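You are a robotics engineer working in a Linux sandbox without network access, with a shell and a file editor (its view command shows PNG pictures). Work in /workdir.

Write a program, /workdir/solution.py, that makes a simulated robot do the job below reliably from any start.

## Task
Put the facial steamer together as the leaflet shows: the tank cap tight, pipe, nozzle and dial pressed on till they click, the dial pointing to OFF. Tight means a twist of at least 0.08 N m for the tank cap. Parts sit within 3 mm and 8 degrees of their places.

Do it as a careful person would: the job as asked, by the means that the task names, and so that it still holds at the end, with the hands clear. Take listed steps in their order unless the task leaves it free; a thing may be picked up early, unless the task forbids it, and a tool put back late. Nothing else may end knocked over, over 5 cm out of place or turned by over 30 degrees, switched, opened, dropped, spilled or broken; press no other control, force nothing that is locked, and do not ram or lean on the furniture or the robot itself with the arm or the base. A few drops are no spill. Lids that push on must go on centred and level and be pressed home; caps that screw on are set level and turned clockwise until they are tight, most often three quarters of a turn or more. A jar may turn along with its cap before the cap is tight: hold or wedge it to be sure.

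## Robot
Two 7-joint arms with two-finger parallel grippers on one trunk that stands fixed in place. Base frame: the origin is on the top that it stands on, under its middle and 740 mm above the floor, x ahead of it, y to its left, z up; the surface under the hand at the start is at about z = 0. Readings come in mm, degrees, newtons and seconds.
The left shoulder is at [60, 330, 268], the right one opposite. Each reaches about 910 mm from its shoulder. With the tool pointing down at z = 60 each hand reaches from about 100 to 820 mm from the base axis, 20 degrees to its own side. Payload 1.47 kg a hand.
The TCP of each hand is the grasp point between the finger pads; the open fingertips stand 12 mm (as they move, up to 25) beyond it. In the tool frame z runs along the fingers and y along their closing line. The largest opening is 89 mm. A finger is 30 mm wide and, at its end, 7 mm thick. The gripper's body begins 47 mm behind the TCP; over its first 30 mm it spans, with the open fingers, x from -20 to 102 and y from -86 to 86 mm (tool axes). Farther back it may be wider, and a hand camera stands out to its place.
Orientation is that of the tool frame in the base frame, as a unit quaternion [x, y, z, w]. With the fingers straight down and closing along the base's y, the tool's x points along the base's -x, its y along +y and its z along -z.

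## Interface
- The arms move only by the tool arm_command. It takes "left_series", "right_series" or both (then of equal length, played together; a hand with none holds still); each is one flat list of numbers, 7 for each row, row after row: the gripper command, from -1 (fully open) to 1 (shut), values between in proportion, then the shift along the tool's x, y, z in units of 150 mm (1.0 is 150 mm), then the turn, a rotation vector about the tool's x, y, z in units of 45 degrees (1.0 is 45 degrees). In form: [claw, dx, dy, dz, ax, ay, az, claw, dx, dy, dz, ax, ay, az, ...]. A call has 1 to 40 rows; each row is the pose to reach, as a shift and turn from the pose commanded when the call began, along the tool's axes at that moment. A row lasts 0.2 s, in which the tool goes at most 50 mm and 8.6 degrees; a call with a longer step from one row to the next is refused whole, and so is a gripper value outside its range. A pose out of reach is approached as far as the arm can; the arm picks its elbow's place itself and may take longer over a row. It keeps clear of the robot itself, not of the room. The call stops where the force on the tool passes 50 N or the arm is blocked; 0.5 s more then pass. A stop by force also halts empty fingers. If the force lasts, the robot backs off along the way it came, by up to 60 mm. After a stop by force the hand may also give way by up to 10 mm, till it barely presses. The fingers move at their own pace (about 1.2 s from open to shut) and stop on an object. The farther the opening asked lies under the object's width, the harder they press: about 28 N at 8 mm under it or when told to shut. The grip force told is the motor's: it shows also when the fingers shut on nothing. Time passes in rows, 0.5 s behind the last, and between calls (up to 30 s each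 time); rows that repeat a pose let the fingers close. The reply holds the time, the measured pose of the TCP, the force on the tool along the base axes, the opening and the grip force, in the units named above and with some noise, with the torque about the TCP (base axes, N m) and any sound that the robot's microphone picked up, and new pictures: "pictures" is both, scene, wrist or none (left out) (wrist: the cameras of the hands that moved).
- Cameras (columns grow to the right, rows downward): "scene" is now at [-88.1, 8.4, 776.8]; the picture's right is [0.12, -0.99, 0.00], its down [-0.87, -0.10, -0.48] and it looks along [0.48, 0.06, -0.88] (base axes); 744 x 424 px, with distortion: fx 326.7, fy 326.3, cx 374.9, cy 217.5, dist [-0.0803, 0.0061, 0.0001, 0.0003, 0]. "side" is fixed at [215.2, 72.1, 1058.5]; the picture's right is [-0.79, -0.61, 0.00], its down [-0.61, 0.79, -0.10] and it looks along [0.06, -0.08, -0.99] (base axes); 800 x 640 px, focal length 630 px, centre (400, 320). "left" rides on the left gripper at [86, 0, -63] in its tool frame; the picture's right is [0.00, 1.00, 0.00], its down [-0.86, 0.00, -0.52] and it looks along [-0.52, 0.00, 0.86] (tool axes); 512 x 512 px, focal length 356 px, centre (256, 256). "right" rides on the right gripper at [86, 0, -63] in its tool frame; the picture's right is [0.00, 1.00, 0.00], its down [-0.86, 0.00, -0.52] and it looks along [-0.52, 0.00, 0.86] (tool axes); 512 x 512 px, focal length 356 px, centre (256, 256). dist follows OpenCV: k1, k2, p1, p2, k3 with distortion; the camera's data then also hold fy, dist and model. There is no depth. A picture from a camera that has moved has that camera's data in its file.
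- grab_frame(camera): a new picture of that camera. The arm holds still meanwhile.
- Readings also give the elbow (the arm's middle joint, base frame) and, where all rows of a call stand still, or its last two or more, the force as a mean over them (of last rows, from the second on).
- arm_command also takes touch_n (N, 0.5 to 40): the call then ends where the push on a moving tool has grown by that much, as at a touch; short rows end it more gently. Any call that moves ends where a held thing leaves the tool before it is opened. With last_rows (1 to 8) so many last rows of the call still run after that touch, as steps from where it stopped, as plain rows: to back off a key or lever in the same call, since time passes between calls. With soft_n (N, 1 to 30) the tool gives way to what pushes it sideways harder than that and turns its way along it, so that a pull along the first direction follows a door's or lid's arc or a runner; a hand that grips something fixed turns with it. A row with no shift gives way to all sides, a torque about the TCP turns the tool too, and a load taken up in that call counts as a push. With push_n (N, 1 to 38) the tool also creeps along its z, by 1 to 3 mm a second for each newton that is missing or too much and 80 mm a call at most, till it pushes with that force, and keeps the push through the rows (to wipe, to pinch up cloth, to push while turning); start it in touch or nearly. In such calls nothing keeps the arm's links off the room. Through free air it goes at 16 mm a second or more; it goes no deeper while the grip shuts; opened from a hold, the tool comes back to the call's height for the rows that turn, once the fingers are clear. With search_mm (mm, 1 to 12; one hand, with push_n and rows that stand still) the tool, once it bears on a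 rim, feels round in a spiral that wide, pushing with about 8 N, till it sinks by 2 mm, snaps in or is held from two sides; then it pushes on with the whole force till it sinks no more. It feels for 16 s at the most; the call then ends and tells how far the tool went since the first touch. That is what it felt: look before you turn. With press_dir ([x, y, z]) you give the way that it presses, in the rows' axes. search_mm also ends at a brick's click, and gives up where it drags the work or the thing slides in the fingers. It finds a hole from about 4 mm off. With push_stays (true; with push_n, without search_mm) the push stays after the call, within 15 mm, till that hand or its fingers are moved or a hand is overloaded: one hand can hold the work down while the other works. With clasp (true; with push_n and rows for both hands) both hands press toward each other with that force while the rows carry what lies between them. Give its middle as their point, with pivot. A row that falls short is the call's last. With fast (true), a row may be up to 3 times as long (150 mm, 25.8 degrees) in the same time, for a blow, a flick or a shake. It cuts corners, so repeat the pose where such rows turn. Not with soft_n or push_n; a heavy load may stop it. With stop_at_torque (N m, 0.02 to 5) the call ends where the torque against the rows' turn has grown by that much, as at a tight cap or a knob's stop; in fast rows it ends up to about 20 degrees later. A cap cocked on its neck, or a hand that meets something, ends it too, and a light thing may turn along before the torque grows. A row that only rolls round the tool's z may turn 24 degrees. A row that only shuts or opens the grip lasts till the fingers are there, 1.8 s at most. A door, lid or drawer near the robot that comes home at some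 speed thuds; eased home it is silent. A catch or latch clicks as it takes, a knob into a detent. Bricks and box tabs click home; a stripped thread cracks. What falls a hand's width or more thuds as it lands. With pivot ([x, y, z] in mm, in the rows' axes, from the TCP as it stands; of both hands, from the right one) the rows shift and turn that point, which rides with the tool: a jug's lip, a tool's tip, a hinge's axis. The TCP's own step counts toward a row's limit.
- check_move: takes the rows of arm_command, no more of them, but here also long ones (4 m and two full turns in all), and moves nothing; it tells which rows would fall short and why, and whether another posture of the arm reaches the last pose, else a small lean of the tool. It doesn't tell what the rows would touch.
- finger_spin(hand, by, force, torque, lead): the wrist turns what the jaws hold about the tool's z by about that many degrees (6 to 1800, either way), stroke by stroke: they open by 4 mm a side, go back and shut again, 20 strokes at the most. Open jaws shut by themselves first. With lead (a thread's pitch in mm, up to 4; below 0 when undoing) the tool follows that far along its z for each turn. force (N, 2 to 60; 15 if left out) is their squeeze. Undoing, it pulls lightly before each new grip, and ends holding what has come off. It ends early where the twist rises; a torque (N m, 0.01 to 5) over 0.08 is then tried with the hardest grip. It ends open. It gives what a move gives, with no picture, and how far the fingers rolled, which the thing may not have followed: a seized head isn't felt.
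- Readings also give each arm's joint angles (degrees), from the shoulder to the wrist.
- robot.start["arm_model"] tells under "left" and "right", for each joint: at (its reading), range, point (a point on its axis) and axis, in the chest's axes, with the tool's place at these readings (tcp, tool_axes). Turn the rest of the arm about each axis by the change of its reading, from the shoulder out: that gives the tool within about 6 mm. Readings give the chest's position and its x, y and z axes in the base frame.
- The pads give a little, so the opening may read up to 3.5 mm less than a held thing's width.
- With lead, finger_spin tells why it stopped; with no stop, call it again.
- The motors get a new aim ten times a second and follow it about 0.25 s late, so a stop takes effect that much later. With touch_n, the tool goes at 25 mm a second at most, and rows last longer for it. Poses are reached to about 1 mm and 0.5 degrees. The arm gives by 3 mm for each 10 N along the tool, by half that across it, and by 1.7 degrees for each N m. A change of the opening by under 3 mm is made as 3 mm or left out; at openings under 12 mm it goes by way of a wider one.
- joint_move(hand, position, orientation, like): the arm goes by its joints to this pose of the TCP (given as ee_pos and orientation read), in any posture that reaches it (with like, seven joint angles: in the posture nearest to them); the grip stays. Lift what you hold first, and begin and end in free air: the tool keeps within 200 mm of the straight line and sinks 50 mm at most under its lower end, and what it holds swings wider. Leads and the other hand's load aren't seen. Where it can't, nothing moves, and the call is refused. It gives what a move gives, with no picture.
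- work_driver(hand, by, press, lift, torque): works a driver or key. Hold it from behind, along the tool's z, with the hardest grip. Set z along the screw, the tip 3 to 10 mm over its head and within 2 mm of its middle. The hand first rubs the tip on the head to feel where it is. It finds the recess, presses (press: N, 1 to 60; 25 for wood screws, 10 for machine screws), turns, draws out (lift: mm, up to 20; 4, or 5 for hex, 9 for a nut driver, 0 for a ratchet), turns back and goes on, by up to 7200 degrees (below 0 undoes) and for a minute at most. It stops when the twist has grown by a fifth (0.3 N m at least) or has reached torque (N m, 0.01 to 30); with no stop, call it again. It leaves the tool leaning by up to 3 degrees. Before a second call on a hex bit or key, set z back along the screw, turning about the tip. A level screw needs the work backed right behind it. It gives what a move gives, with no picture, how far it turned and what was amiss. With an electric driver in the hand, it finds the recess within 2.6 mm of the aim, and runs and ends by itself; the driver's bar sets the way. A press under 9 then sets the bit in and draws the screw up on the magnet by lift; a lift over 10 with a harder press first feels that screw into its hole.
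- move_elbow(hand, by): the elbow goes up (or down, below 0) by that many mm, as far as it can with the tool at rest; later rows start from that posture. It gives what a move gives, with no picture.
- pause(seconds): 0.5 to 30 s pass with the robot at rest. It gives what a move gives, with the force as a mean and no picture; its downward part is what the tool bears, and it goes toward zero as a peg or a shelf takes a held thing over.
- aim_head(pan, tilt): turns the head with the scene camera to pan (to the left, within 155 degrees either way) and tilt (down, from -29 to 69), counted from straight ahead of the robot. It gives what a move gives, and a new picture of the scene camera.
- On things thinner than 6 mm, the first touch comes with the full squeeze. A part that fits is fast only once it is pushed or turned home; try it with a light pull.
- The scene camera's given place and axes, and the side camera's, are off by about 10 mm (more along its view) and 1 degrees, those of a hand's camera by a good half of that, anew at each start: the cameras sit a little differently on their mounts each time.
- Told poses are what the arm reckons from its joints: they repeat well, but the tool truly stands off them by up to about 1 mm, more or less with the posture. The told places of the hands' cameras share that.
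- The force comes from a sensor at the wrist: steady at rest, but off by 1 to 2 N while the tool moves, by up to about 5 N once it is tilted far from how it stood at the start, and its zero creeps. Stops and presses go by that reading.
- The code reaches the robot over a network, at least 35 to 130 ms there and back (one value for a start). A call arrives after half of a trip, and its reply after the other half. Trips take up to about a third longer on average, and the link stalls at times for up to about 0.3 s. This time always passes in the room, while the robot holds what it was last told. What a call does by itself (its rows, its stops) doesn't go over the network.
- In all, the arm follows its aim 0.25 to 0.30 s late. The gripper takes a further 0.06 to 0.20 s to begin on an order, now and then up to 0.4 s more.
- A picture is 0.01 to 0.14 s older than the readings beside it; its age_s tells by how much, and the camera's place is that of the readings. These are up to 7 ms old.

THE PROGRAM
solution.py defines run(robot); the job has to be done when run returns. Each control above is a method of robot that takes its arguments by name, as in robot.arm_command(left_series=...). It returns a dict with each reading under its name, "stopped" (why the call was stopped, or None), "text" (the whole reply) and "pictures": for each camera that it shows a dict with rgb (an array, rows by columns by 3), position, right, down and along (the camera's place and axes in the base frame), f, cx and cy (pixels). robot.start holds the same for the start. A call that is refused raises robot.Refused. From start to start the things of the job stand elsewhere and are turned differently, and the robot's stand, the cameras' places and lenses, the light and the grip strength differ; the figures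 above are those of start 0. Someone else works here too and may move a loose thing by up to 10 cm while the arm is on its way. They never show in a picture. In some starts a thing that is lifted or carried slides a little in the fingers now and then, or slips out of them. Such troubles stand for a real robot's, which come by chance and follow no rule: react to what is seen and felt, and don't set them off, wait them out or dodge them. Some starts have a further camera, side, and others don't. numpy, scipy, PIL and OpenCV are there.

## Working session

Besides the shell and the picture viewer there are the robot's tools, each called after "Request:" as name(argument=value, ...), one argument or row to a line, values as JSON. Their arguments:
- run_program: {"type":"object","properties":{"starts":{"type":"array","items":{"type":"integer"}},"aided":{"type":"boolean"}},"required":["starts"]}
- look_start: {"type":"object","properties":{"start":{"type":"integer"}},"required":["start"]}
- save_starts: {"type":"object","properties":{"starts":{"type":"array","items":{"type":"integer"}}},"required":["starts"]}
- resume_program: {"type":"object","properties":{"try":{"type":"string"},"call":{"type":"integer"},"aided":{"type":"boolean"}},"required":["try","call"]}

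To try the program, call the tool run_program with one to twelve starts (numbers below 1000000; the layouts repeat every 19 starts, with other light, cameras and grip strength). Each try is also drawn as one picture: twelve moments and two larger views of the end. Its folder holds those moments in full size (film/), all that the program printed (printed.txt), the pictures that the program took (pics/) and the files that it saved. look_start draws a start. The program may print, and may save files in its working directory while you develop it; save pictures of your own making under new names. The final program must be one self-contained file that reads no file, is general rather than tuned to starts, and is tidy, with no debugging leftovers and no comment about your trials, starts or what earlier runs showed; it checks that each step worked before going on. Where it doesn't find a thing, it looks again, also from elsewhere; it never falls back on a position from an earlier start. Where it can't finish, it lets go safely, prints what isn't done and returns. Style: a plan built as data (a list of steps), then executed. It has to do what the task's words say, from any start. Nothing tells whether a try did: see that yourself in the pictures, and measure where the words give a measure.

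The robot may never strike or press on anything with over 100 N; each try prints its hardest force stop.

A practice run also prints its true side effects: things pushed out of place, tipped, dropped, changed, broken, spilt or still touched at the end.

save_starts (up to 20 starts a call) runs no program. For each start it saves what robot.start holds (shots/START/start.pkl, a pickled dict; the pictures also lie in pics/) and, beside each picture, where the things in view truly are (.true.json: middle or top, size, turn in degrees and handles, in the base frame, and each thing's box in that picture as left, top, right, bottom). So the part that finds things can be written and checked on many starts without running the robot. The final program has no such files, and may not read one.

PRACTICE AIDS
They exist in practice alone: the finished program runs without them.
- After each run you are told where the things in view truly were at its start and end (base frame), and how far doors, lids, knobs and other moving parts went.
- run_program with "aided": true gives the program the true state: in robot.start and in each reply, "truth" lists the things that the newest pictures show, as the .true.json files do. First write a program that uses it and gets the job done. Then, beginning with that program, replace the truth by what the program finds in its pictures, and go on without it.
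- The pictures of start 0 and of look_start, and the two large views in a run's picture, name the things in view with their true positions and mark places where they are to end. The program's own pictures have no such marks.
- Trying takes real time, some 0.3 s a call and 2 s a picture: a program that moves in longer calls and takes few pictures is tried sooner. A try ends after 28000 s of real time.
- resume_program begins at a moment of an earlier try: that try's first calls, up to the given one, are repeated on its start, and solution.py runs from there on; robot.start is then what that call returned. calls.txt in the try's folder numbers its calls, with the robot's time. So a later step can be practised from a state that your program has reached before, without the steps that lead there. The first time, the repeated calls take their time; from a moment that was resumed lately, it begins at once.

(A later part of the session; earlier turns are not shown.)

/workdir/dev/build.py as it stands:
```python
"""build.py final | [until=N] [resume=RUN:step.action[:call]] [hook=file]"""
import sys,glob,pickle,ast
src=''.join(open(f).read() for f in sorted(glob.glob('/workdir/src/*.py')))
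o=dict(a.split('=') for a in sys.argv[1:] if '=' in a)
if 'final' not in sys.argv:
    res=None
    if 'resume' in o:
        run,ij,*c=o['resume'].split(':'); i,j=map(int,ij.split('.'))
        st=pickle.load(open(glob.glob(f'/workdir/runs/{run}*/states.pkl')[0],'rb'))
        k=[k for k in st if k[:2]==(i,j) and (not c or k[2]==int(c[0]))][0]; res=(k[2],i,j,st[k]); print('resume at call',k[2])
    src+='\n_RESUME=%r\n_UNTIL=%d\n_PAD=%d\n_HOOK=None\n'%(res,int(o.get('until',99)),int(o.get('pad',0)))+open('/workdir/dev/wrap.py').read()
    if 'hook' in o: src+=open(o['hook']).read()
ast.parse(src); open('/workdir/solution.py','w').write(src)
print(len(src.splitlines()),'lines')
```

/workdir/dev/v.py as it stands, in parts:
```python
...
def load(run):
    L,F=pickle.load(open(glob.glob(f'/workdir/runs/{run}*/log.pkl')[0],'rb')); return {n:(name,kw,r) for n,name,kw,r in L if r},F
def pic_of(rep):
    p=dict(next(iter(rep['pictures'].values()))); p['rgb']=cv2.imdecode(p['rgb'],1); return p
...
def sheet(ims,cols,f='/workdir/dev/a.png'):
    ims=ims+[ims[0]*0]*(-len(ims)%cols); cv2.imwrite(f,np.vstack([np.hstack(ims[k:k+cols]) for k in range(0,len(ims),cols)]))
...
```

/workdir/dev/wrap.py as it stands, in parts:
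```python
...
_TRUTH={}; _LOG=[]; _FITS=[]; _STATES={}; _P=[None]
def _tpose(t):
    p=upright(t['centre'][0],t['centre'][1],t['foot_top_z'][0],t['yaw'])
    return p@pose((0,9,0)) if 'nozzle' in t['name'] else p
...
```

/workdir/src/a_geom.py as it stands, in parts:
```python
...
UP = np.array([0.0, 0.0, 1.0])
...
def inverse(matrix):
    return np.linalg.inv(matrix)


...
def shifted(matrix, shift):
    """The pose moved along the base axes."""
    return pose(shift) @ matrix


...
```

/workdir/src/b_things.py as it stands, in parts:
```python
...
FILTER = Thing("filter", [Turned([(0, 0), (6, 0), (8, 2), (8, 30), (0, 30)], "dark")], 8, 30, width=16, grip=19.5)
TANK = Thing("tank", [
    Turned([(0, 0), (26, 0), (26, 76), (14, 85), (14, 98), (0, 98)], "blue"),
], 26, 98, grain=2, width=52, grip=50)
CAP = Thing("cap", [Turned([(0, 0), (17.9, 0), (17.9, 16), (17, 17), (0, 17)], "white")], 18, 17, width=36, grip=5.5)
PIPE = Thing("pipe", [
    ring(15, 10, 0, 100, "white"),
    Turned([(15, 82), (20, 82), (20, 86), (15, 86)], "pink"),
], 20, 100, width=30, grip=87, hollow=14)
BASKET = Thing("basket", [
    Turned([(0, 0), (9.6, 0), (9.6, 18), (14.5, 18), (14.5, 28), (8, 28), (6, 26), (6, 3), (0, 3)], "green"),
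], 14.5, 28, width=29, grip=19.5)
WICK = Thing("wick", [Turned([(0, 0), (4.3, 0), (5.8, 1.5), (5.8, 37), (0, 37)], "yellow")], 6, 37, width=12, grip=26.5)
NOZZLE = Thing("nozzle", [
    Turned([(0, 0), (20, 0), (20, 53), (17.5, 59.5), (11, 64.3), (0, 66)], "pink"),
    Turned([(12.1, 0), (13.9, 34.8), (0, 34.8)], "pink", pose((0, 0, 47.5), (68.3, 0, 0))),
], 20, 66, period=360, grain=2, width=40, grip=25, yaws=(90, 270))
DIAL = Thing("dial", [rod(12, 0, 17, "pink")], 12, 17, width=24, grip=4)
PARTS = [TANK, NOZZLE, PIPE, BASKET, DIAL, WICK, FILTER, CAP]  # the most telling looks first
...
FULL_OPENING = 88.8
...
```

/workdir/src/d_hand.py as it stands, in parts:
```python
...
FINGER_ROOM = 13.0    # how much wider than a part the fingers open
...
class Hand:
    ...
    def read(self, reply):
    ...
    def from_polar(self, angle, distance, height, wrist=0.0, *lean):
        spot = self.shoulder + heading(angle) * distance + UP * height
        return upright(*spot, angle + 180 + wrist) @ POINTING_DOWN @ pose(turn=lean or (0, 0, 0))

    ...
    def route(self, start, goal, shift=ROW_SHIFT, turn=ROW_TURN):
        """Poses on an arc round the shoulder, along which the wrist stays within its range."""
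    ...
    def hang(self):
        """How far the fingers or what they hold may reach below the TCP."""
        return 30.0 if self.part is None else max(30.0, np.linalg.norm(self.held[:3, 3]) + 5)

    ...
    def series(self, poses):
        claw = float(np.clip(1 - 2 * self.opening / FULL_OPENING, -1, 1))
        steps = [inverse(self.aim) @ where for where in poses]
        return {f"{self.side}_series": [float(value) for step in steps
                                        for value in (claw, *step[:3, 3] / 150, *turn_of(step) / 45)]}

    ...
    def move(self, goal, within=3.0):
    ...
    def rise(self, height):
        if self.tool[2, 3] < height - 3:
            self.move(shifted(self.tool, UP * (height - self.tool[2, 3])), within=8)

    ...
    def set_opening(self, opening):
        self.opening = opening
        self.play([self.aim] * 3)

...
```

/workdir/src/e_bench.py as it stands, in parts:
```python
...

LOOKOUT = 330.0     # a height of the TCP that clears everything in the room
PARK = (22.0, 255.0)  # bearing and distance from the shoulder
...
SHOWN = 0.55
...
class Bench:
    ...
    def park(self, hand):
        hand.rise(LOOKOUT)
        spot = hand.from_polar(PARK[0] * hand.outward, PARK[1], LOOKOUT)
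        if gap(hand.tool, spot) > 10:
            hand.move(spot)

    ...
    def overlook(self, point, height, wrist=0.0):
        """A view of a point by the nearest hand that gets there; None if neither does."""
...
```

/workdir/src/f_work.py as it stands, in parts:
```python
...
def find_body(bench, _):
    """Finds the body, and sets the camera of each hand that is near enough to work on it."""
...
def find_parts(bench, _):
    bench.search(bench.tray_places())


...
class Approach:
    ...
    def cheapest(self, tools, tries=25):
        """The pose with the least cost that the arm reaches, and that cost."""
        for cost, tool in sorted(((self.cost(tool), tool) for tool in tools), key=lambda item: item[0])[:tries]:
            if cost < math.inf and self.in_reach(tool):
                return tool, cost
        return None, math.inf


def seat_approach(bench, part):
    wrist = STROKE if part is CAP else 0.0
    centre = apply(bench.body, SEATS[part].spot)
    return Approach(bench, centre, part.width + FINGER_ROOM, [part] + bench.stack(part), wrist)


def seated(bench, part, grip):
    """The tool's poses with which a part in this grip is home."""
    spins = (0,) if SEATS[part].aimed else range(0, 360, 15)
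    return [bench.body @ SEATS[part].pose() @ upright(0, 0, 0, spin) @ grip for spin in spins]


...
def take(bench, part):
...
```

```bash
cd /workdir && python - <<'E'
exec(open('dev/v.py').read())
L,F=load('021_start14')
ims=[]
for n in (330,332,336,339):
    r=L[n][2]; print(n,[t for t in r['truth'] if 'nozzle' in t['name']])
    ims.append(np.clip(255*(pic_of(r)['rgb'][:,:,::-1]/255)**.7,0,255).astype(np.uint8))
print(L[331][2]['text'])
sheet(ims,2)
E
```

```text
330 [{'name': 'swivel nozzle', 'centre': [343.0, -274.0, 41.0], 'size': [40.0, 58.0, 74.0], 'yaw': -60.0, 'tilt': 0, 'foot_top_z': [4.0, 78.0]}]
332 [{'name': 'swivel nozzle', 'centre': [274.0, -243.0, 23.0], 'size': [40.0, 58.0, 74.0], 'yaw': -102.0, 'tilt': 90, 'foot_top_z': [-2.0, 47.0]}]
336 [{'name': 'swivel nozzle', 'centre': [274.0, -243.0, 23.0], 'size': [40.0, 58.0, 74.0], 'yaw': -102.0, 'tilt': 90, 'foot_top_z': [-2.0, 47.0]}]
339 [{'name': 'swivel nozzle', 'centre': [274.0, -243.0, 23.0], 'size': [40.0, 58.0, 74.0], 'yaw': -102.0, 'tilt': 90, 'foot_top_z': [-2.0, 47.0]}]
t: 483.0
left_ee_pos: [296.9, 425.8, 329.6]
left_orientation: [0.982, 0.191, 0.001, 0.002]
left_force: [-0.2, -0.1, 0.2]
left_ft_torque: [-0.02, -0.04, 0.0]
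left_width: 48.8
left_finger_force: 0.1
left_joint angles: [-9.0, -44.8, -8.4, 136.7, -5.8, 87.7, 7.2]
left_elbow: [-108.9, 310.9, 512.1]
right_ee_pos: [349.4, -268.7, 112.1]
right_orientation: [0.966, 0.26, 0.001, 0.0]
right_force: [0.7, 1.2, 0.7]
right_ft_torque: [-0.16, 0.11, 0.0]
right_width: 52.4
right_finger_force: 0.1
right_joint angles: [28.2, -24.8, -17.5, 160.8, -10.5, 43.4, -10.3]
right_elbow: [-0.9, -379.9, 555.0]
right joints allow a turn about the tool's z of: [240.0, -200.0]
chest position: [-0.0, -0.1, 267.9]
chest axes: [[1.0, 0.0, 0.0], [0.0, 1.0, 0.0], [0.0, 0.0, 1.0]]
head pan, tilt: [0.1, 62.9]
```

View /workdir/dev/a.png

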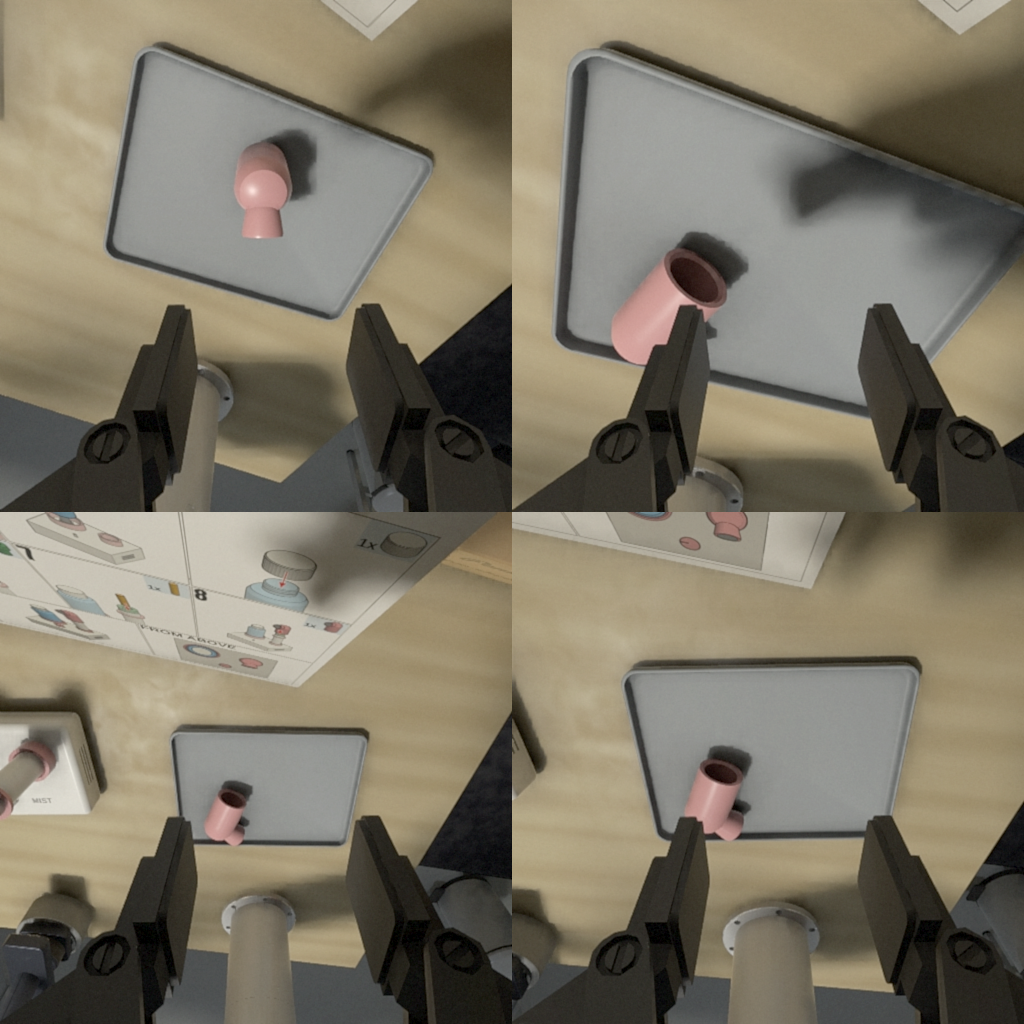

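```bash
cd /workdir
python - <<'E'
p='src/e_bench.py'; s=open(p).read()
s=s.replace('LOOKOUT = 330.0 ','LOOKOUT = 295.0 ')
s=s.replace('''        hand.rise(LOOKOUT)
        spot = hand.from_polar(PARK[0] * hand.outward, PARK[1], LOOKOUT)
''','''        hand.move(shifted(hand.tool, UP * (LOOKOUT - hand.tool[2, 3])))
        spot = hand.from_polar(0 if hand.side == "left" else -22, 300, LOOKOUT, np.clip(hand.last_joint, -130, 130))
''')
open(p,'w').write(s)
E
cat > dev/h_drop.py <<'E'

def _HOOK(p):
    b=Bench(p); find_body(b,None)
    try: find_parts(b,None)
    except Trouble: pass
    rng=np.random.default_rng(int(abs(p.start['left_ee_pos'][0])*10))
    for part in (FILTER,TANK,CAP,DIAL,PIPE,BASKET,WICK,NOZZLE):
        try:
            b.loose={q:_tpose(_TRUTH[q]) for q in PARTS if q in _TRUTH and _TRUTH[q]['tilt']<3}
            if part not in b.loose: print('DROP skip',part.name,_TRUTH.get(part)); continue
            take(b,part); h=b.hand
            home,_=seat_approach(b,part).cheapest(seated(b,part,inverse(h.held)))
            if home is None: home=seated(b,part,inverse(h.held))[0]
            top=shifted(h.tool,UP*(min(295,160+h.hang())-h.tool[2,3])); goal=shifted(home,UP*(top[2,3]-home[2,3]))
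            u=rng.uniform(-.6,.8)
            if u>0: h.move(top); rows=h.route(h.aim,goal); k=int(u*len(rows))
            else: rows=h.route(h.aim,top); k=int(-u/.6*len(rows))
            rows=rows+rows[-1:]*3
            ser=np.array(h.series(rows)[h.side+'_series']).reshape(-1,7); h.opening=part.width+FINGER_ROOM
            ser[max(k-1,0):,0]=1-2*h.opening/FULL_OPENING
            h.part=None; rep=p.arm_command(**{h.side+'_series':ser.ravel().tolist()}); h.read(rep); h.aim=h.tool
            at=(rows[k]@h.held)[:3,3]; p.pause(seconds=4)
            b.overlook(at*(1,1,0),LOOKOUT); p.grab_frame(camera='scene')
            t=_TRUTH[part]; print('DROP',part.name,'from',at,'->',t['centre'],'yaw',t['yaw'],'tilt',t['tilt'],t['foot_top_z'],'dist %.0f'%np.linalg.norm(at[:2]-t['centre'][:2]))
            c=np.array(t['centre'])
            for z,w in ((LOOKOUT,60),(200,0),(200,-70)):
                b.overlook(c,z,w)
        except Trouble as e:
            b.hand.part=None; b.hand.set_opening(60); b.hand.rise(280)
    for q in PARTS: t=_TRUTH[q]; print('FINAL',q.name,t['centre'],t['yaw'],t['tilt'],t['foot_top_z'])
E
python dev/build.py hook=dev/h_drop.py pad=1
```

```text
1596 lines
```

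Request:
run_program(
  starts=[7,8,11,12,15,18],
  aided=true,
)

```text
start 7: the program ran to its end; ended at 384 s after 253 calls; force stops 1, the hardest at 78 N; side effects: none; picture: runs/023_start7/film.png
truly, at the start (base frame, mm): steamer body middle [259.0, 54.0, 32.0], turned -112.0 degrees; charcoal filter middle [295.0, 307.0, 19.0], turned -90.0 degrees; water tank middle [285.0, 372.0, 53.0], turned -90.0 degrees; aroma basket middle [219.0, -195.0, 18.0], turned -94.0 degrees; aroma wick middle [288.0, -206.0, 23.0], turned -94.0 degrees; tank cap middle [225.0, 242.0, 13.0], turned -90.0 degrees; steam pipe middle [272.0, -360.0, 54.0], turned -94.0 degrees; swivel nozzle middle [270.0, -277.0, 41.0], turned -74.0 degrees; dial knob middle [295.0, 247.0, 13.0], turned -150.0 degrees; steamer leaflet middle [545.0, -30.0, 133.0], turned -84.0 degrees; left steamer tray middle [255.0, 327.0, 7.0], turned -90.0 degrees; right steamer tray middle [243.0, -282.0, 7.0], turned -94.0 degrees; honey stock carton middle [640.0, 425.0, 55.0], turned -91.0 degrees
truly, at the end (base frame, mm): steamer body middle [259.0, 54.0, 32.0], turned -112.0 degrees; charcoal filter middle [606.0, 180.0, 11.0], turned -95.0 degrees; water tank middle [287.0, 372.0, 53.0], turned -88.0 degrees; aroma basket middle [85.0, -61.0, 13.0], turned -72.0 degrees; aroma wick middle [287.0, -205.0, 23.0], turned -95.0 degrees; tank cap middle [66.0, 198.0, 9.0], turned -59.0 degrees; steam pipe middle [300.0, -324.0, 54.0], turned -86.0 degrees; swivel nozzle middle [270.0, -277.0, 41.0], turned -74.0 degrees; dial knob middle [302.0, 253.0, 16.0], turned 132.0 degrees; left steamer tray middle [255.0, 327.0, 7.0], turned -90.0 degrees; right steamer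 tray middle [243.0, -282.0, 7.0], turned -94.0 degrees; honey stock carton middle [640.0, 425.0, 55.0], turned -91.0 degrees; olive stock carton middle [640.0, -380.0, 55.0], turned -92.0 degrees
                                                                                                                                                                                                                                                                                                                                                                                                                                                                                                                                                                                                                                                                                                                                                                                                                                                                                                                                                                                                                                                                                                                                                                                                                                                                                                                                                                                                                                                                                                                                                                                                                                                                                                                                                                                                                                                                                                                                                                                                                                                                                                                                                                                                                                                                                           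                                                                                                                                                                                              
TROUBLES [(76, 'the left hand was stopped on its way'), (252, 'no hand can take the nozzle to its seat')]

start 8: the program ran to its end; ended at 437 s after 283 calls; force stops 1, the hardest at 67 N; side effects: none; picture: runs/023_start8/film.png
truly, at the start (base frame, mm): steamer body middle [260.0, 65.0, 32.0], turned -100.0 degrees; charcoal filter middle [300.0, 308.0, 19.0], turned -90.0 degrees; water tank middle [290.0, 373.0, 53.0], turned -90.0 degrees; aroma basket middle [221.0, -182.0, 18.0], turned -79.0 degrees; aroma wick middle [291.0, -173.0, 23.0], turned -79.0 degrees; tank cap middle [230.0, 243.0, 13.0], turned -90.0 degrees; steam pipe middle [316.0, -326.0, 54.0], turned -79.0 degrees; swivel nozzle middle [292.0, -248.0, 41.0], turned -59.0 degrees; dial knob middle [300.0, 248.0, 13.0], turned -150.0 degrees; steamer leaflet middle [547.0, 69.0, 133.0], turned -85.0 degrees; right steamer tray middle [267.0, -260.0, 7.0], turned -79.0 degrees; left steamer tray middle [260.0, 328.0, 7.0], turned -90.0 degrees; olive stock carton middle [640.0, -380.0, 55.0], turned -92.0 degrees
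truly, at the end (base frame, mm): steamer body middle [260.0, 65.0, 32.0], turned -100.0 degrees; charcoal filter middle [246.0, 357.0, 12.0], turned -141.0 degrees; water tank middle [287.0, 372.0, 53.0], turned -88.0 degrees; aroma basket middle [59.0, -408.0, 13.0], turned 167.0 degrees; aroma wick middle [293.0, -176.0, 23.0], turned -93.0 degrees; tank cap middle [548.0, 730.0, 18.0], turned -86.0 degrees; steam pipe middle [438.0, -78.0, 18.0], turned -161.0 degrees; swivel nozzle middle [278.0, -277.0, 23.0], turned -91.0 degrees; dial knob middle [301.0, 247.0, 13.0], turned -151.0 degrees; right steamer tray middle [267.0, -260.0, 7.0], turned -79.0 degrees; left steamer tray middle [260.0, 328.0, 7.0], turned -90.0 degrees; olive stock carton middle [640.0, -380.0, 55.0], turned -92.0 degrees; honey stock carton middle [640.0, 425.0, 55.0], turned -91.0 degrees; steamer leaflet middle [547.0, 69.0, 133.0], turned -85.0 degrees
                                                                                                                                                                                                                                                                                                                                                                                                                                                                                                                                                                                                                                                                                                                                                                                                                                                                                                                                                                                                                                                                                                                                                                                                                                                                                                                                                                                                                                                                                                       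                                                                                                                                                                                                                                                                                                                                                                                                                                                                                                                                                                                                                                                                                                                                                                                                                                                                                                                                                                                                                                   
TROUBLES [(137, 'the left hand was stopped on its way')]

start 11: the program ran to its end; ended at 312 s after 331 calls; force stops 1, the hardest at 56 N; side effects: pressed on wally- with the arm or base; picture: runs/023_start11/film.png
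truly, at the start (base frame, mm): steamer body middle [204.0, -244.0, 32.0], turned -78.0 degrees; charcoal filter middle [245.0, 7.0, 19.0], turned -90.0 degrees; water tank middle [235.0, 72.0, 53.0], turned -90.0 degrees; aroma basket middle [163.0, -437.0, 18.0], turned -89.0 degrees; aroma wick middle [233.0, -441.0, 23.0], turned -89.0 degrees; tank cap middle [175.0, -58.0, 13.0], turned -90.0 degrees; steam pipe middle [231.0, -596.0, 54.0], turned -89.0 degrees; swivel nozzle middle [221.0, -514.0, 41.0], turned -69.0 degrees; dial knob middle [245.0, -53.0, 13.0], turned -150.0 degrees; right steamer tray middle [194.0, -522.0, 7.0], turned -89.0 degrees; left steamer tray middle [205.0, 27.0, 7.0], turned -90.0 degrees; steamer leaflet middle [470.0, -279.0, 133.0], turned -101.0 degrees; honey stock carton middle [590.0, 125.0, 55.0], turned -91.0 degrees
truly, at the end (base frame, mm): steamer body middle [204.0, -244.0, 32.0], turned -78.0 degrees; charcoal filter middle [281.0, -157.0, 8.0], turned -174.0 degrees; water tank middle [235.0, 71.0, 53.0], turned -87.0 degrees; aroma basket middle [121.0, -425.0, 18.0], turned -119.0 degrees; aroma wick middle [233.0, -441.0, 23.0], turned -89.0 degrees; tank cap middle [175.0, -58.0, 13.0], turned -90.0 degrees; steam pipe middle [170.0, -427.0, 26.0], turned -136.0 degrees; swivel nozzle middle [252.0, -469.0, 41.0], turned -65.0 degrees; dial knob middle [265.0, -47.0, 13.0], turned -131.0 degrees; right steamer tray middle [194.0, -522.0, 7.0], turned -89.0 degrees; aloe stock carton middle [590.0, 365.0, 55.0], turned -88.0 degrees; steamer leaflet middle [472.0, -281.0, 133.0], turned -100.0 degrees; honey stock carton middle [590.0, 125.0, 55.0], turned -91.0 degrees; olive stock carton middle [590.0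, -680.0, 55.0], turned -92.0 degrees; left steamer tray middle [206.0, 27.0, 7.0], turned -90.0 degrees
                                                                                                                                                                                                                                                                                                                                                                                                                                                                                                                                                                                                                                                                                                                                                                                                                                                                                                                                                                                                                                                                                                                                                                                                                                                                                                                                                                                                                                                                                                                                                                                                                                                                                                                                                                                                                                                                                                                                                                                                                                                                                                                                                                                                                                                                                                                                      
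TROUBLES [(35, 'the right hand was stopped on its way'), (84, 'the right hand was stopped on its way'), (88, 'the right hand was stopped on its way'), (273, 'no hand can take the basket to its seat'), (301, 'the fingers met something beside the wick')]

start 12: the program ran to its end; ended at 350 s after 242 calls; force stops 2, the hardest at 67 N; side effects: none; picture: runs/023_start12/film.png
truly, at the start (base frame, mm): steamer body middle [193.0, -178.0, 32.0], turned -83.0 degrees; charcoal filter middle [245.0, 57.0, 19.0], turned -90.0 degrees; water tank middle [235.0, 122.0, 53.0], turned -90.0 degrees; aroma basket middle [174.0, -409.0, 18.0], turned -90.0 degrees; aroma wick middle [244.0, -414.0, 23.0], turned -90.0 degrees; tank cap middle [175.0, -8.0, 13.0], turned -90.0 degrees; steam pipe middle [237.0, -569.0, 54.0], turned -90.0 degrees; swivel nozzle middle [230.0, -487.0, 41.0], turned -70.0 degrees; dial knob middle [245.0, -3.0, 13.0], turned -150.0 degrees; steamer leaflet middle [481.0, -194.0, 133.0], turned -96.0 degrees; honey stock carton middle [590.0, 175.0, 55.0], turned -91.0 degrees; right steamer tray middle [203.0, -494.0, 7.0], turned -90.0 degrees; left steamer tray middle [205.0, 77.0, 7.0], turned -90.0 degrees
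truly, at the end (base frame, mm): steamer body middle [193.0, -178.0, 32.0], turned -83.0 degrees; charcoal filter middle [246.0, 57.0, 19.0], turned -90.0 degrees; water tank middle [156.0, 3.0, 30.0], turned 131.0 degrees; aroma basket middle [172.0, -338.0, 13.0], turned 4.0 degrees; aroma wick middle [208.0, -358.0, 6.0], turned -85.0 degrees; tank cap middle [137.0, 43.0, 13.0], turned -69.0 degrees; steam pipe middle [313.0, -347.0, 18.0], turned 50.0 degrees; swivel nozzle middle [235.0, -485.0, 41.0], turned -70.0 degrees; dial knob middle [229.0, -14.0, 13.0], turned 139.0 degrees; right steamer tray middle [203.0, -494.0, 7.0], turned -90.0 degrees; aloe stock carton middle [590.0, 415.0, 55.0], turned -88.0 degrees; honey stock carton middle [590.0, 175.0, 55.0], turned -91.0 degrees; left steamer tray middle [206.0, 76.0, 7.0], turned -90.0 degrees; olive stock carton middle [590.0, -630.0, 55.0], turned -92.0 degrees; steamer leaflet middle [481.0, -194.0, 133.0], turned -95.0 degrees
                                                                                                                                                                                                                                                                                                                                                                                                                                                                                                                                                                                                                                                                                                                                                                                                                                                                                                                                                                                                                                                                                                                                                                                                                                                                                                                                                                                                                                         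                                                                                                                                                                                                                                                                                                                                                                                                                                                                                                                                                                                                                                                                                                                                                                                                                                                                                                                                                                                                
TROUBLES [(37, 'the right hand was stopped on its way'), (40, 'the right hand was stopped on its way'), (79, 'the fingers met something beside the cap')]

start 15: the program ran to its end; ended at 363 s after 249 calls; force stops 0; side effects: none; picture: runs/023_start15/film.png
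truly, at the start (base frame, mm): steamer body middle [238.0, 81.0, 32.0], turned -88.0 degrees; charcoal filter middle [295.0, 307.0, 19.0], turned -90.0 degrees; water tank middle [285.0, 372.0, 53.0], turned -90.0 degrees; aroma basket middle [221.0, -177.0, 18.0], turned -84.0 degrees; aroma wick middle [291.0, -175.0, 23.0], turned -84.0 degrees; tank cap middle [225.0, 242.0, 13.0], turned -90.0 degrees; steam pipe middle [302.0, -330.0, 54.0], turned -84.0 degrees; swivel nozzle middle [285.0, -249.0, 41.0], turned -64.0 degrees; dial knob middle [295.0, 247.0, 13.0], turned -150.0 degrees; steamer leaflet middle [558.0, 21.0, 133.0], turned -105.0 degrees; left steamer tray middle [255.0, 327.0, 7.0], turned -90.0 degrees; right steamer tray middle [259.0, -259.0, 7.0], turned -84.0 degrees; honey stock carton middle [640.0, 425.0, 55.0], turned -91.0 degrees
truly, at the end (base frame, mm): steamer body middle [238.0, 81.0, 32.0], turned -88.0 degrees; charcoal filter middle [279.0, 192.0, 8.0], turned 0.0 degrees; water tank middle [287.0, 363.0, 53.0], turned -84.0 degrees; aroma basket middle [254.0, -207.0, 18.0], turned -175.0 degrees; aroma wick middle [324.0, -115.0, 6.0], turned -104.0 degrees; tank cap middle [272.0, 228.0, 13.0], turned -126.0 degrees; steam pipe middle [295.0, -332.0, 54.0], turned -84.0 degrees; swivel nozzle middle [291.0, -248.0, 41.0], turned -64.0 degrees; dial knob middle [295.0, 247.0, 13.0], turned -150.0 degrees; right steamer tray middle [259.0, -259.0, 7.0], turned -84.0 degrees; left steamer tray middle [255.0, 327.0, 7.0], turned -90.0 degrees; olive stock carton middle [640.0, -380.0, 55.0], turned -92.0 degrees; honey stock carton middle [640.0, 425.0, 55.0], turned -91.0 degrees; steamer leaflet middle [558.0, 21.0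, 133.0], turned -105.0 degrees
                                                                                                                                                                                                                                                                                                                                                                                                                                                                                                                                                                                                                                                                                                                                                                                                                                                                                                                                                                                                                                                                                                                                                                                                                                                                                                                                                                                                                                                                                                                                                                                                                                                                                                                                                                                                                                                                                                                                                                                                                                                                                                                                                                                                                                                                                                                                                                                                                                                                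                                  
TROUBLES [(99, 'the tank left the fingers'), (136, 'the fingers met something beside the dial')]

start 18: the program ran to its end; ended at 351 s after 261 calls; force stops 1, the hardest at 50 N; side effects: none; picture: runs/023_start18/film.png
truly, at the start (base frame, mm): steamer body middle [205.0, -201.0, 32.0], turned -81.0 degrees; charcoal filter middle [245.0, 57.0, 19.0], turned -90.0 degrees; water tank middle [235.0, 122.0, 53.0], turned -90.0 degrees; aroma basket middle [175.0, -443.0, 18.0], turned -71.0 degrees; aroma wick middle [243.0, -425.0, 23.0], turned -71.0 degrees; tank cap middle [175.0, -8.0, 13.0], turned -90.0 degrees; steam pipe middle [289.0, -573.0, 54.0], turned -71.0 degrees; swivel nozzle middle [254.0, -498.0, 41.0], turned -51.0 degrees; dial knob middle [245.0, -3.0, 13.0], turned -150.0 degrees; honey stock carton middle [590.0, 175.0, 55.0], turned -91.0 degrees; steamer leaflet middle [497.0, -242.0, 133.0], turned -89.0 degrees; right steamer tray middle [231.0, -513.0, 7.0], turned -71.0 degrees; left steamer tray middle [205.0, 77.0, 7.0], turned -90.0 degrees
truly, at the end (base frame, mm): steamer body middle [205.0, -201.0, 32.0], turned -81.0 degrees; charcoal filter middle [230.0, 31.0, 12.0], turned -31.0 degrees; water tank middle [209.0, 144.0, 30.0], turned -150.0 degrees; aroma basket middle [230.0, -501.0, 17.0], turned -11.0 degrees; aroma wick middle [211.0, -425.0, 10.0], turned -89.0 degrees; tank cap middle [174.0, -6.0, 13.0], turned -94.0 degrees; steam pipe middle [338.0, -627.0, 25.0], turned -160.0 degrees; swivel nozzle middle [342.0, -368.0, 19.0], turned -169.0 degrees; dial knob middle [244.0, -2.0, 13.0], turned -150.0 degrees; right steamer tray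 middle [231.0, -513.0, 7.0], turned -71.0 degrees; steamer leaflet middle [497.0, -242.0, 133.0], turned -89.0 degrees; olive stock carton middle [590.0, -630.0, 55.0], turned -92.0 degrees; aloe stock carton middle [590.0, 415.0, 55.0], turned -88.0 degrees; honey stock carton middle [590.0, 175.0, 55.0], turned -91.0 degrees; left steamer tray middle [204.0, 78.0, 7.0], turned -90.0 degrees
                                                                                                                                                                                                                                                                                                                                                                                                                                                                                                                                                                                                                                                                                                                                                                                                                                                                                                                                                                                                                                                                                                                                                                                                                                                                                                                                                                                                                                                                                                                                                                                                                                                                                                                                                                                                                                                                                                                                                                                                                                                                                   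                                                                                                                                                                                                                                                                                                                                                                                                   
TROUBLES [(37, 'the right hand was stopped on its way'), (128, 'the fingers met something beside the dial')]
```

```bash
cd /workdir; for s in 7 8 11 12 15 18; do echo "-- $s"; grep -hE "^DROP" runs/023_start$s/printed.txt | cut -c6-150; grep -B1 "stopped on its way" runs/023_start$s/printed.txt | grep -v -e TROUBLE -e '^--' | sed -E 's/ T\[.*\] w/ w/' | cut -c1-250;  done
```

```text
-- 7
filter from [318.6 187.8 165. ] -> [606.0, 180.0, 11.0] yaw -95.0 tilt 90 [0.0, 22.0] dist 288
tank from [284.  371.7  91.8] -> [287.0, 372.0, 53.0] yaw -88.0 tilt 0 [4.0, 102.0] dist 3
cap from [234.2 230.  165. ] -> [66.0, 198.0, 9.0] yaw -59.0 tilt 180 [0.0, 17.0] dist 171
dial from [294.5 246.5  55.6] -> [302.0, 253.0, 16.0] yaw 132.0 tilt 90 [1.0, 31.0] dist 10
pipe from [ 311.8 -297.7  165.1] -> [300.0, -324.0, 54.0] yaw -86.0 tilt 0 [4.0, 104.0] dist 29
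basket from [260.7 -67.7 165. ] -> [85.0, -61.0, 13.0] yaw -72.0 tilt 75 [-10.0, 36.0] dist 176
wick from [ 288.8 -206.1  165. ] -> [287.0, -205.0, 23.0] yaw -95.0 tilt 0 [4.0, 41.0] dist 2
76 t150 l overlook>fly>move [659.3 221.1 291.7] yaw-143 j7 39 F[-1.7 -1.6 -0.6] w28.9  ['stops so far: 1, the hardest at 78 N', 'stopped in row 11 (left hand): the force on the tool passed its limit at 78 N (the readings are from after the stop); the
                                                                                                                                                                                                                                                          
-- 8
filter from [310.3 276.9 164.9] -> [246.0, 357.0, 12.0] yaw -141.0 tilt 90 [1.0, 23.0] dist 103
tank from [290.1 372.6  91.8] -> [287.0, 372.0, 53.0] yaw -88.0 tilt 0 [4.0, 102.0] dist 3
cap from [242.3 226.4 165.1] -> [548.0, 730.0, 18.0] yaw -86.0 tilt 90 [-7.0, 43.0] dist 589
dial from [301.  246.7  55.5] -> [301.0, 247.0, 13.0] yaw -151.0 tilt 0 [4.0, 21.0] dist 0
pipe from [ 349.6 -183.3  165. ] -> [438.0, -78.0, 18.0] yaw -161.0 tilt 86 [-13.0, 49.0] dist 137
basket from [ 235.7 -153.4  165.1] -> [59.0, -408.0, 13.0] yaw 167.0 tilt 76 [-8.0, 33.0] dist 310
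wick from [ 290.8 -173.9  165. ] -> [293.0, -176.0, 23.0] yaw -93.0 tilt 0 [4.0, 41.0] dist 3
nozzle from [ 308.4 -216.   165.1] -> [278.0, -277.0, 23.0] yaw -91.0 tilt 90 [-2.0, 47.0] dist 68
137 t241 l overlook>fly>move [606.9 730.4 203.7] yaw-145 j7 16 F[-0.2 -0.4  0.7] w49.1  ['stops so far: 1, the hardest at 67 N', 'stopped in row 17 (left hand): the force on the tool passed its limit at 67 N (the readings are from after the stop); th
                                                                                                                                                                                                                                                          
-- 11
filter from [248.1 -84.9 165. ] -> [281.0, -157.0, 8.0] yaw -174.0 tilt 90 [-1.0, 17.0] dist 79
tank from [235.1  70.9  55.6] -> [234.0, 72.0, 53.0] yaw -87.0 tilt 0 [4.0, 102.0] dist 2
dial from [255.1 -74.1 165.6] -> [265.0, -47.0, 13.0] yaw -131.0 tilt 0 [4.0, 21.0] dist 29
pipe from [ 281.6 -500.   165.2] -> [177.0, -424.0, 26.0] yaw -131.0 tilt 94 [-3.0, 56.0] dist 129
nozzle from [ 260.  -441.6  165.1] -> [252.0, -469.0, 41.0] yaw -65.0 tilt 0 [4.0, 78.0] dist 29
35 t92 r find_parts>search>overlook>fly>move [260.1 161.1 291.6] yaw-116 j7 7 F[ 0.4 -0.2 -1.7] w88.8  ['the left forearm leant on something, up to 227 N', 'hardest press of base, trunk or arm so far: 225 N', 'stops so far: 1', 'stopped in row 2 (lef
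84 t156 r overlook>fly>move [284.1 163.3 285.8] yaw-97 j7 -2 F[ 0.3  0.  -0.5] w65.6  ['the left forearm leant on something, up to 76 N', 'hardest press of base, trunk or arm so far: 225 N', 'stops so far: 2, the hardest at 56 N', 'stopped in row 6 (
88 t161 r take>come_over>fly>move [228.3  51.9 217.7] yaw-108 j7 10 F[ 0.2  0.2 -0.1] w49.6  ['the left forearm leant on something, up to 53 N', 'hardest press of base, trunk or arm so far: 225 N', 'stops so far: 3, the hardest at 56 N', 'stopped in 
                                                                                                                                                                                                                                                          
-- 12
tank from [240.9   7.8 165.1] -> [171.0, -18.0, 36.0] yaw -22.0 tilt 82 [-2.0, 75.0] dist 74
dial from [218.5 -64.4 165. ] -> [229.0, -14.0, 13.0] yaw 139.0 tilt 180 [4.0, 21.0] dist 51
pipe from [ 304.4 -385.4  165. ] -> [313.0, -347.0, 18.0] yaw 50.0 tilt 86 [-12.0, 49.0] dist 39
basket from [ 232.5 -294.5  165.2] -> [172.0, -338.0, 13.0] yaw 4.0 tilt 75 [-10.0, 36.0] dist 75
wick from [ 258.5 -359.6  165. ] -> [208.0, -358.0, 6.0] yaw -85.0 tilt 90 [0.0, 12.0] dist 50
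nozzle from [ 237.7 -484.1   92. ] -> [235.0, -485.0, 41.0] yaw -70.0 tilt 0 [4.0, 78.0] dist 3
37 t95 r find_parts>search>overlook>fly>move [266.6 223.3 289. ] yaw-114 j7 11 F[ 0.8 -0.2 -0.8] w88.8  ['stops so far: 1, the hardest at 51 N', 'stopped in row 3 (right hand): the force on the tool passed its limit at 51 N (the readings are from aft
40 t98 r take>come_over>fly>move [279.6 184.8 266.8] yaw-98 j7 -8 F[-0.1  0.1 -0.9] w28.3  ['stops so far: 2, the hardest at 67 N', 'stopped in row 4 (left hand): the force on the tool passed its limit at 67 N (the readings are from after the stop) (
                                                                                                                                                                                                                                                          
-- 15
filter from [287.1 184.5 165. ] -> [279.0, 192.0, 8.0] yaw 0.0 tilt 90 [0.0, 16.0] dist 11
cap from [224.6 241.3 165. ] -> [272.0, 228.0, 13.0] yaw -125.0 tilt 180 [4.0, 21.0] dist 49
pipe from [ 301.1 -330.7   91.9] -> [295.0, -332.0, 54.0] yaw -84.0 tilt 0 [4.0, 104.0] dist 6
basket from [ 220.9 -178.    55.7] -> [254.0, -207.0, 18.0] yaw -175.0 tilt 180 [4.0, 32.0] dist 44
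wick from [296.7 -88.  165. ] -> [324.0, -115.0, 6.0] yaw -104.0 tilt 90 [-1.0, 13.0] dist 38
nozzle from [ 292.6 -246.3   92. ] -> [291.0, -248.0, 41.0] yaw -64.0 tilt 0 [4.0, 78.0] dist 2
-- 18
filter from [244.3  57.6  92.1] -> [231.0, 30.0, 12.0] yaw -31.0 tilt 90 [1.0, 23.0] dist 31
tank from [244.1  85.  165. ] -> [209.0, 144.0, 30.0] yaw -150.0 tilt 90 [-6.0, 67.0] dist 69
cap from [174.7  -8.1  92.1] -> [174.0, -7.0, 13.0] yaw -94.0 tilt 0 [4.0, 21.0] dist 1
pipe from [ 288.6 -572.2   92.1] -> [338.0, -626.0, 25.0] yaw -160.0 tilt 100 [-11.0, 61.0] dist 73
basket from [ 193.  -427.5  165.2] -> [232.0, -501.0, 17.0] yaw -12.0 tilt 75 [-6.0, 40.0] dist 83
wick from [ 244.4 -424.9  128.5] -> [211.0, -425.0, 10.0] yaw -89.0 tilt 90 [2.0, 18.0] dist 33
nozzle from [ 285.5 -352.8  165. ] -> [342.0, -368.0, 19.0] yaw -169.0 tilt 90 [-6.0, 43.0] dist 58
37 t92 r find_parts>search>overlook>fly>move [271.6 201.5 291.1] yaw-116 j7 10 F[-0.2 -0.8 -0.9] w89.0  ['stops so far: 1, the hardest at 50 N', 'stopped in row 3 (right hand): the force on the tool passed its limit at 50 N (the readings are from aft
                                                                                                                                                                                                                                                          
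```

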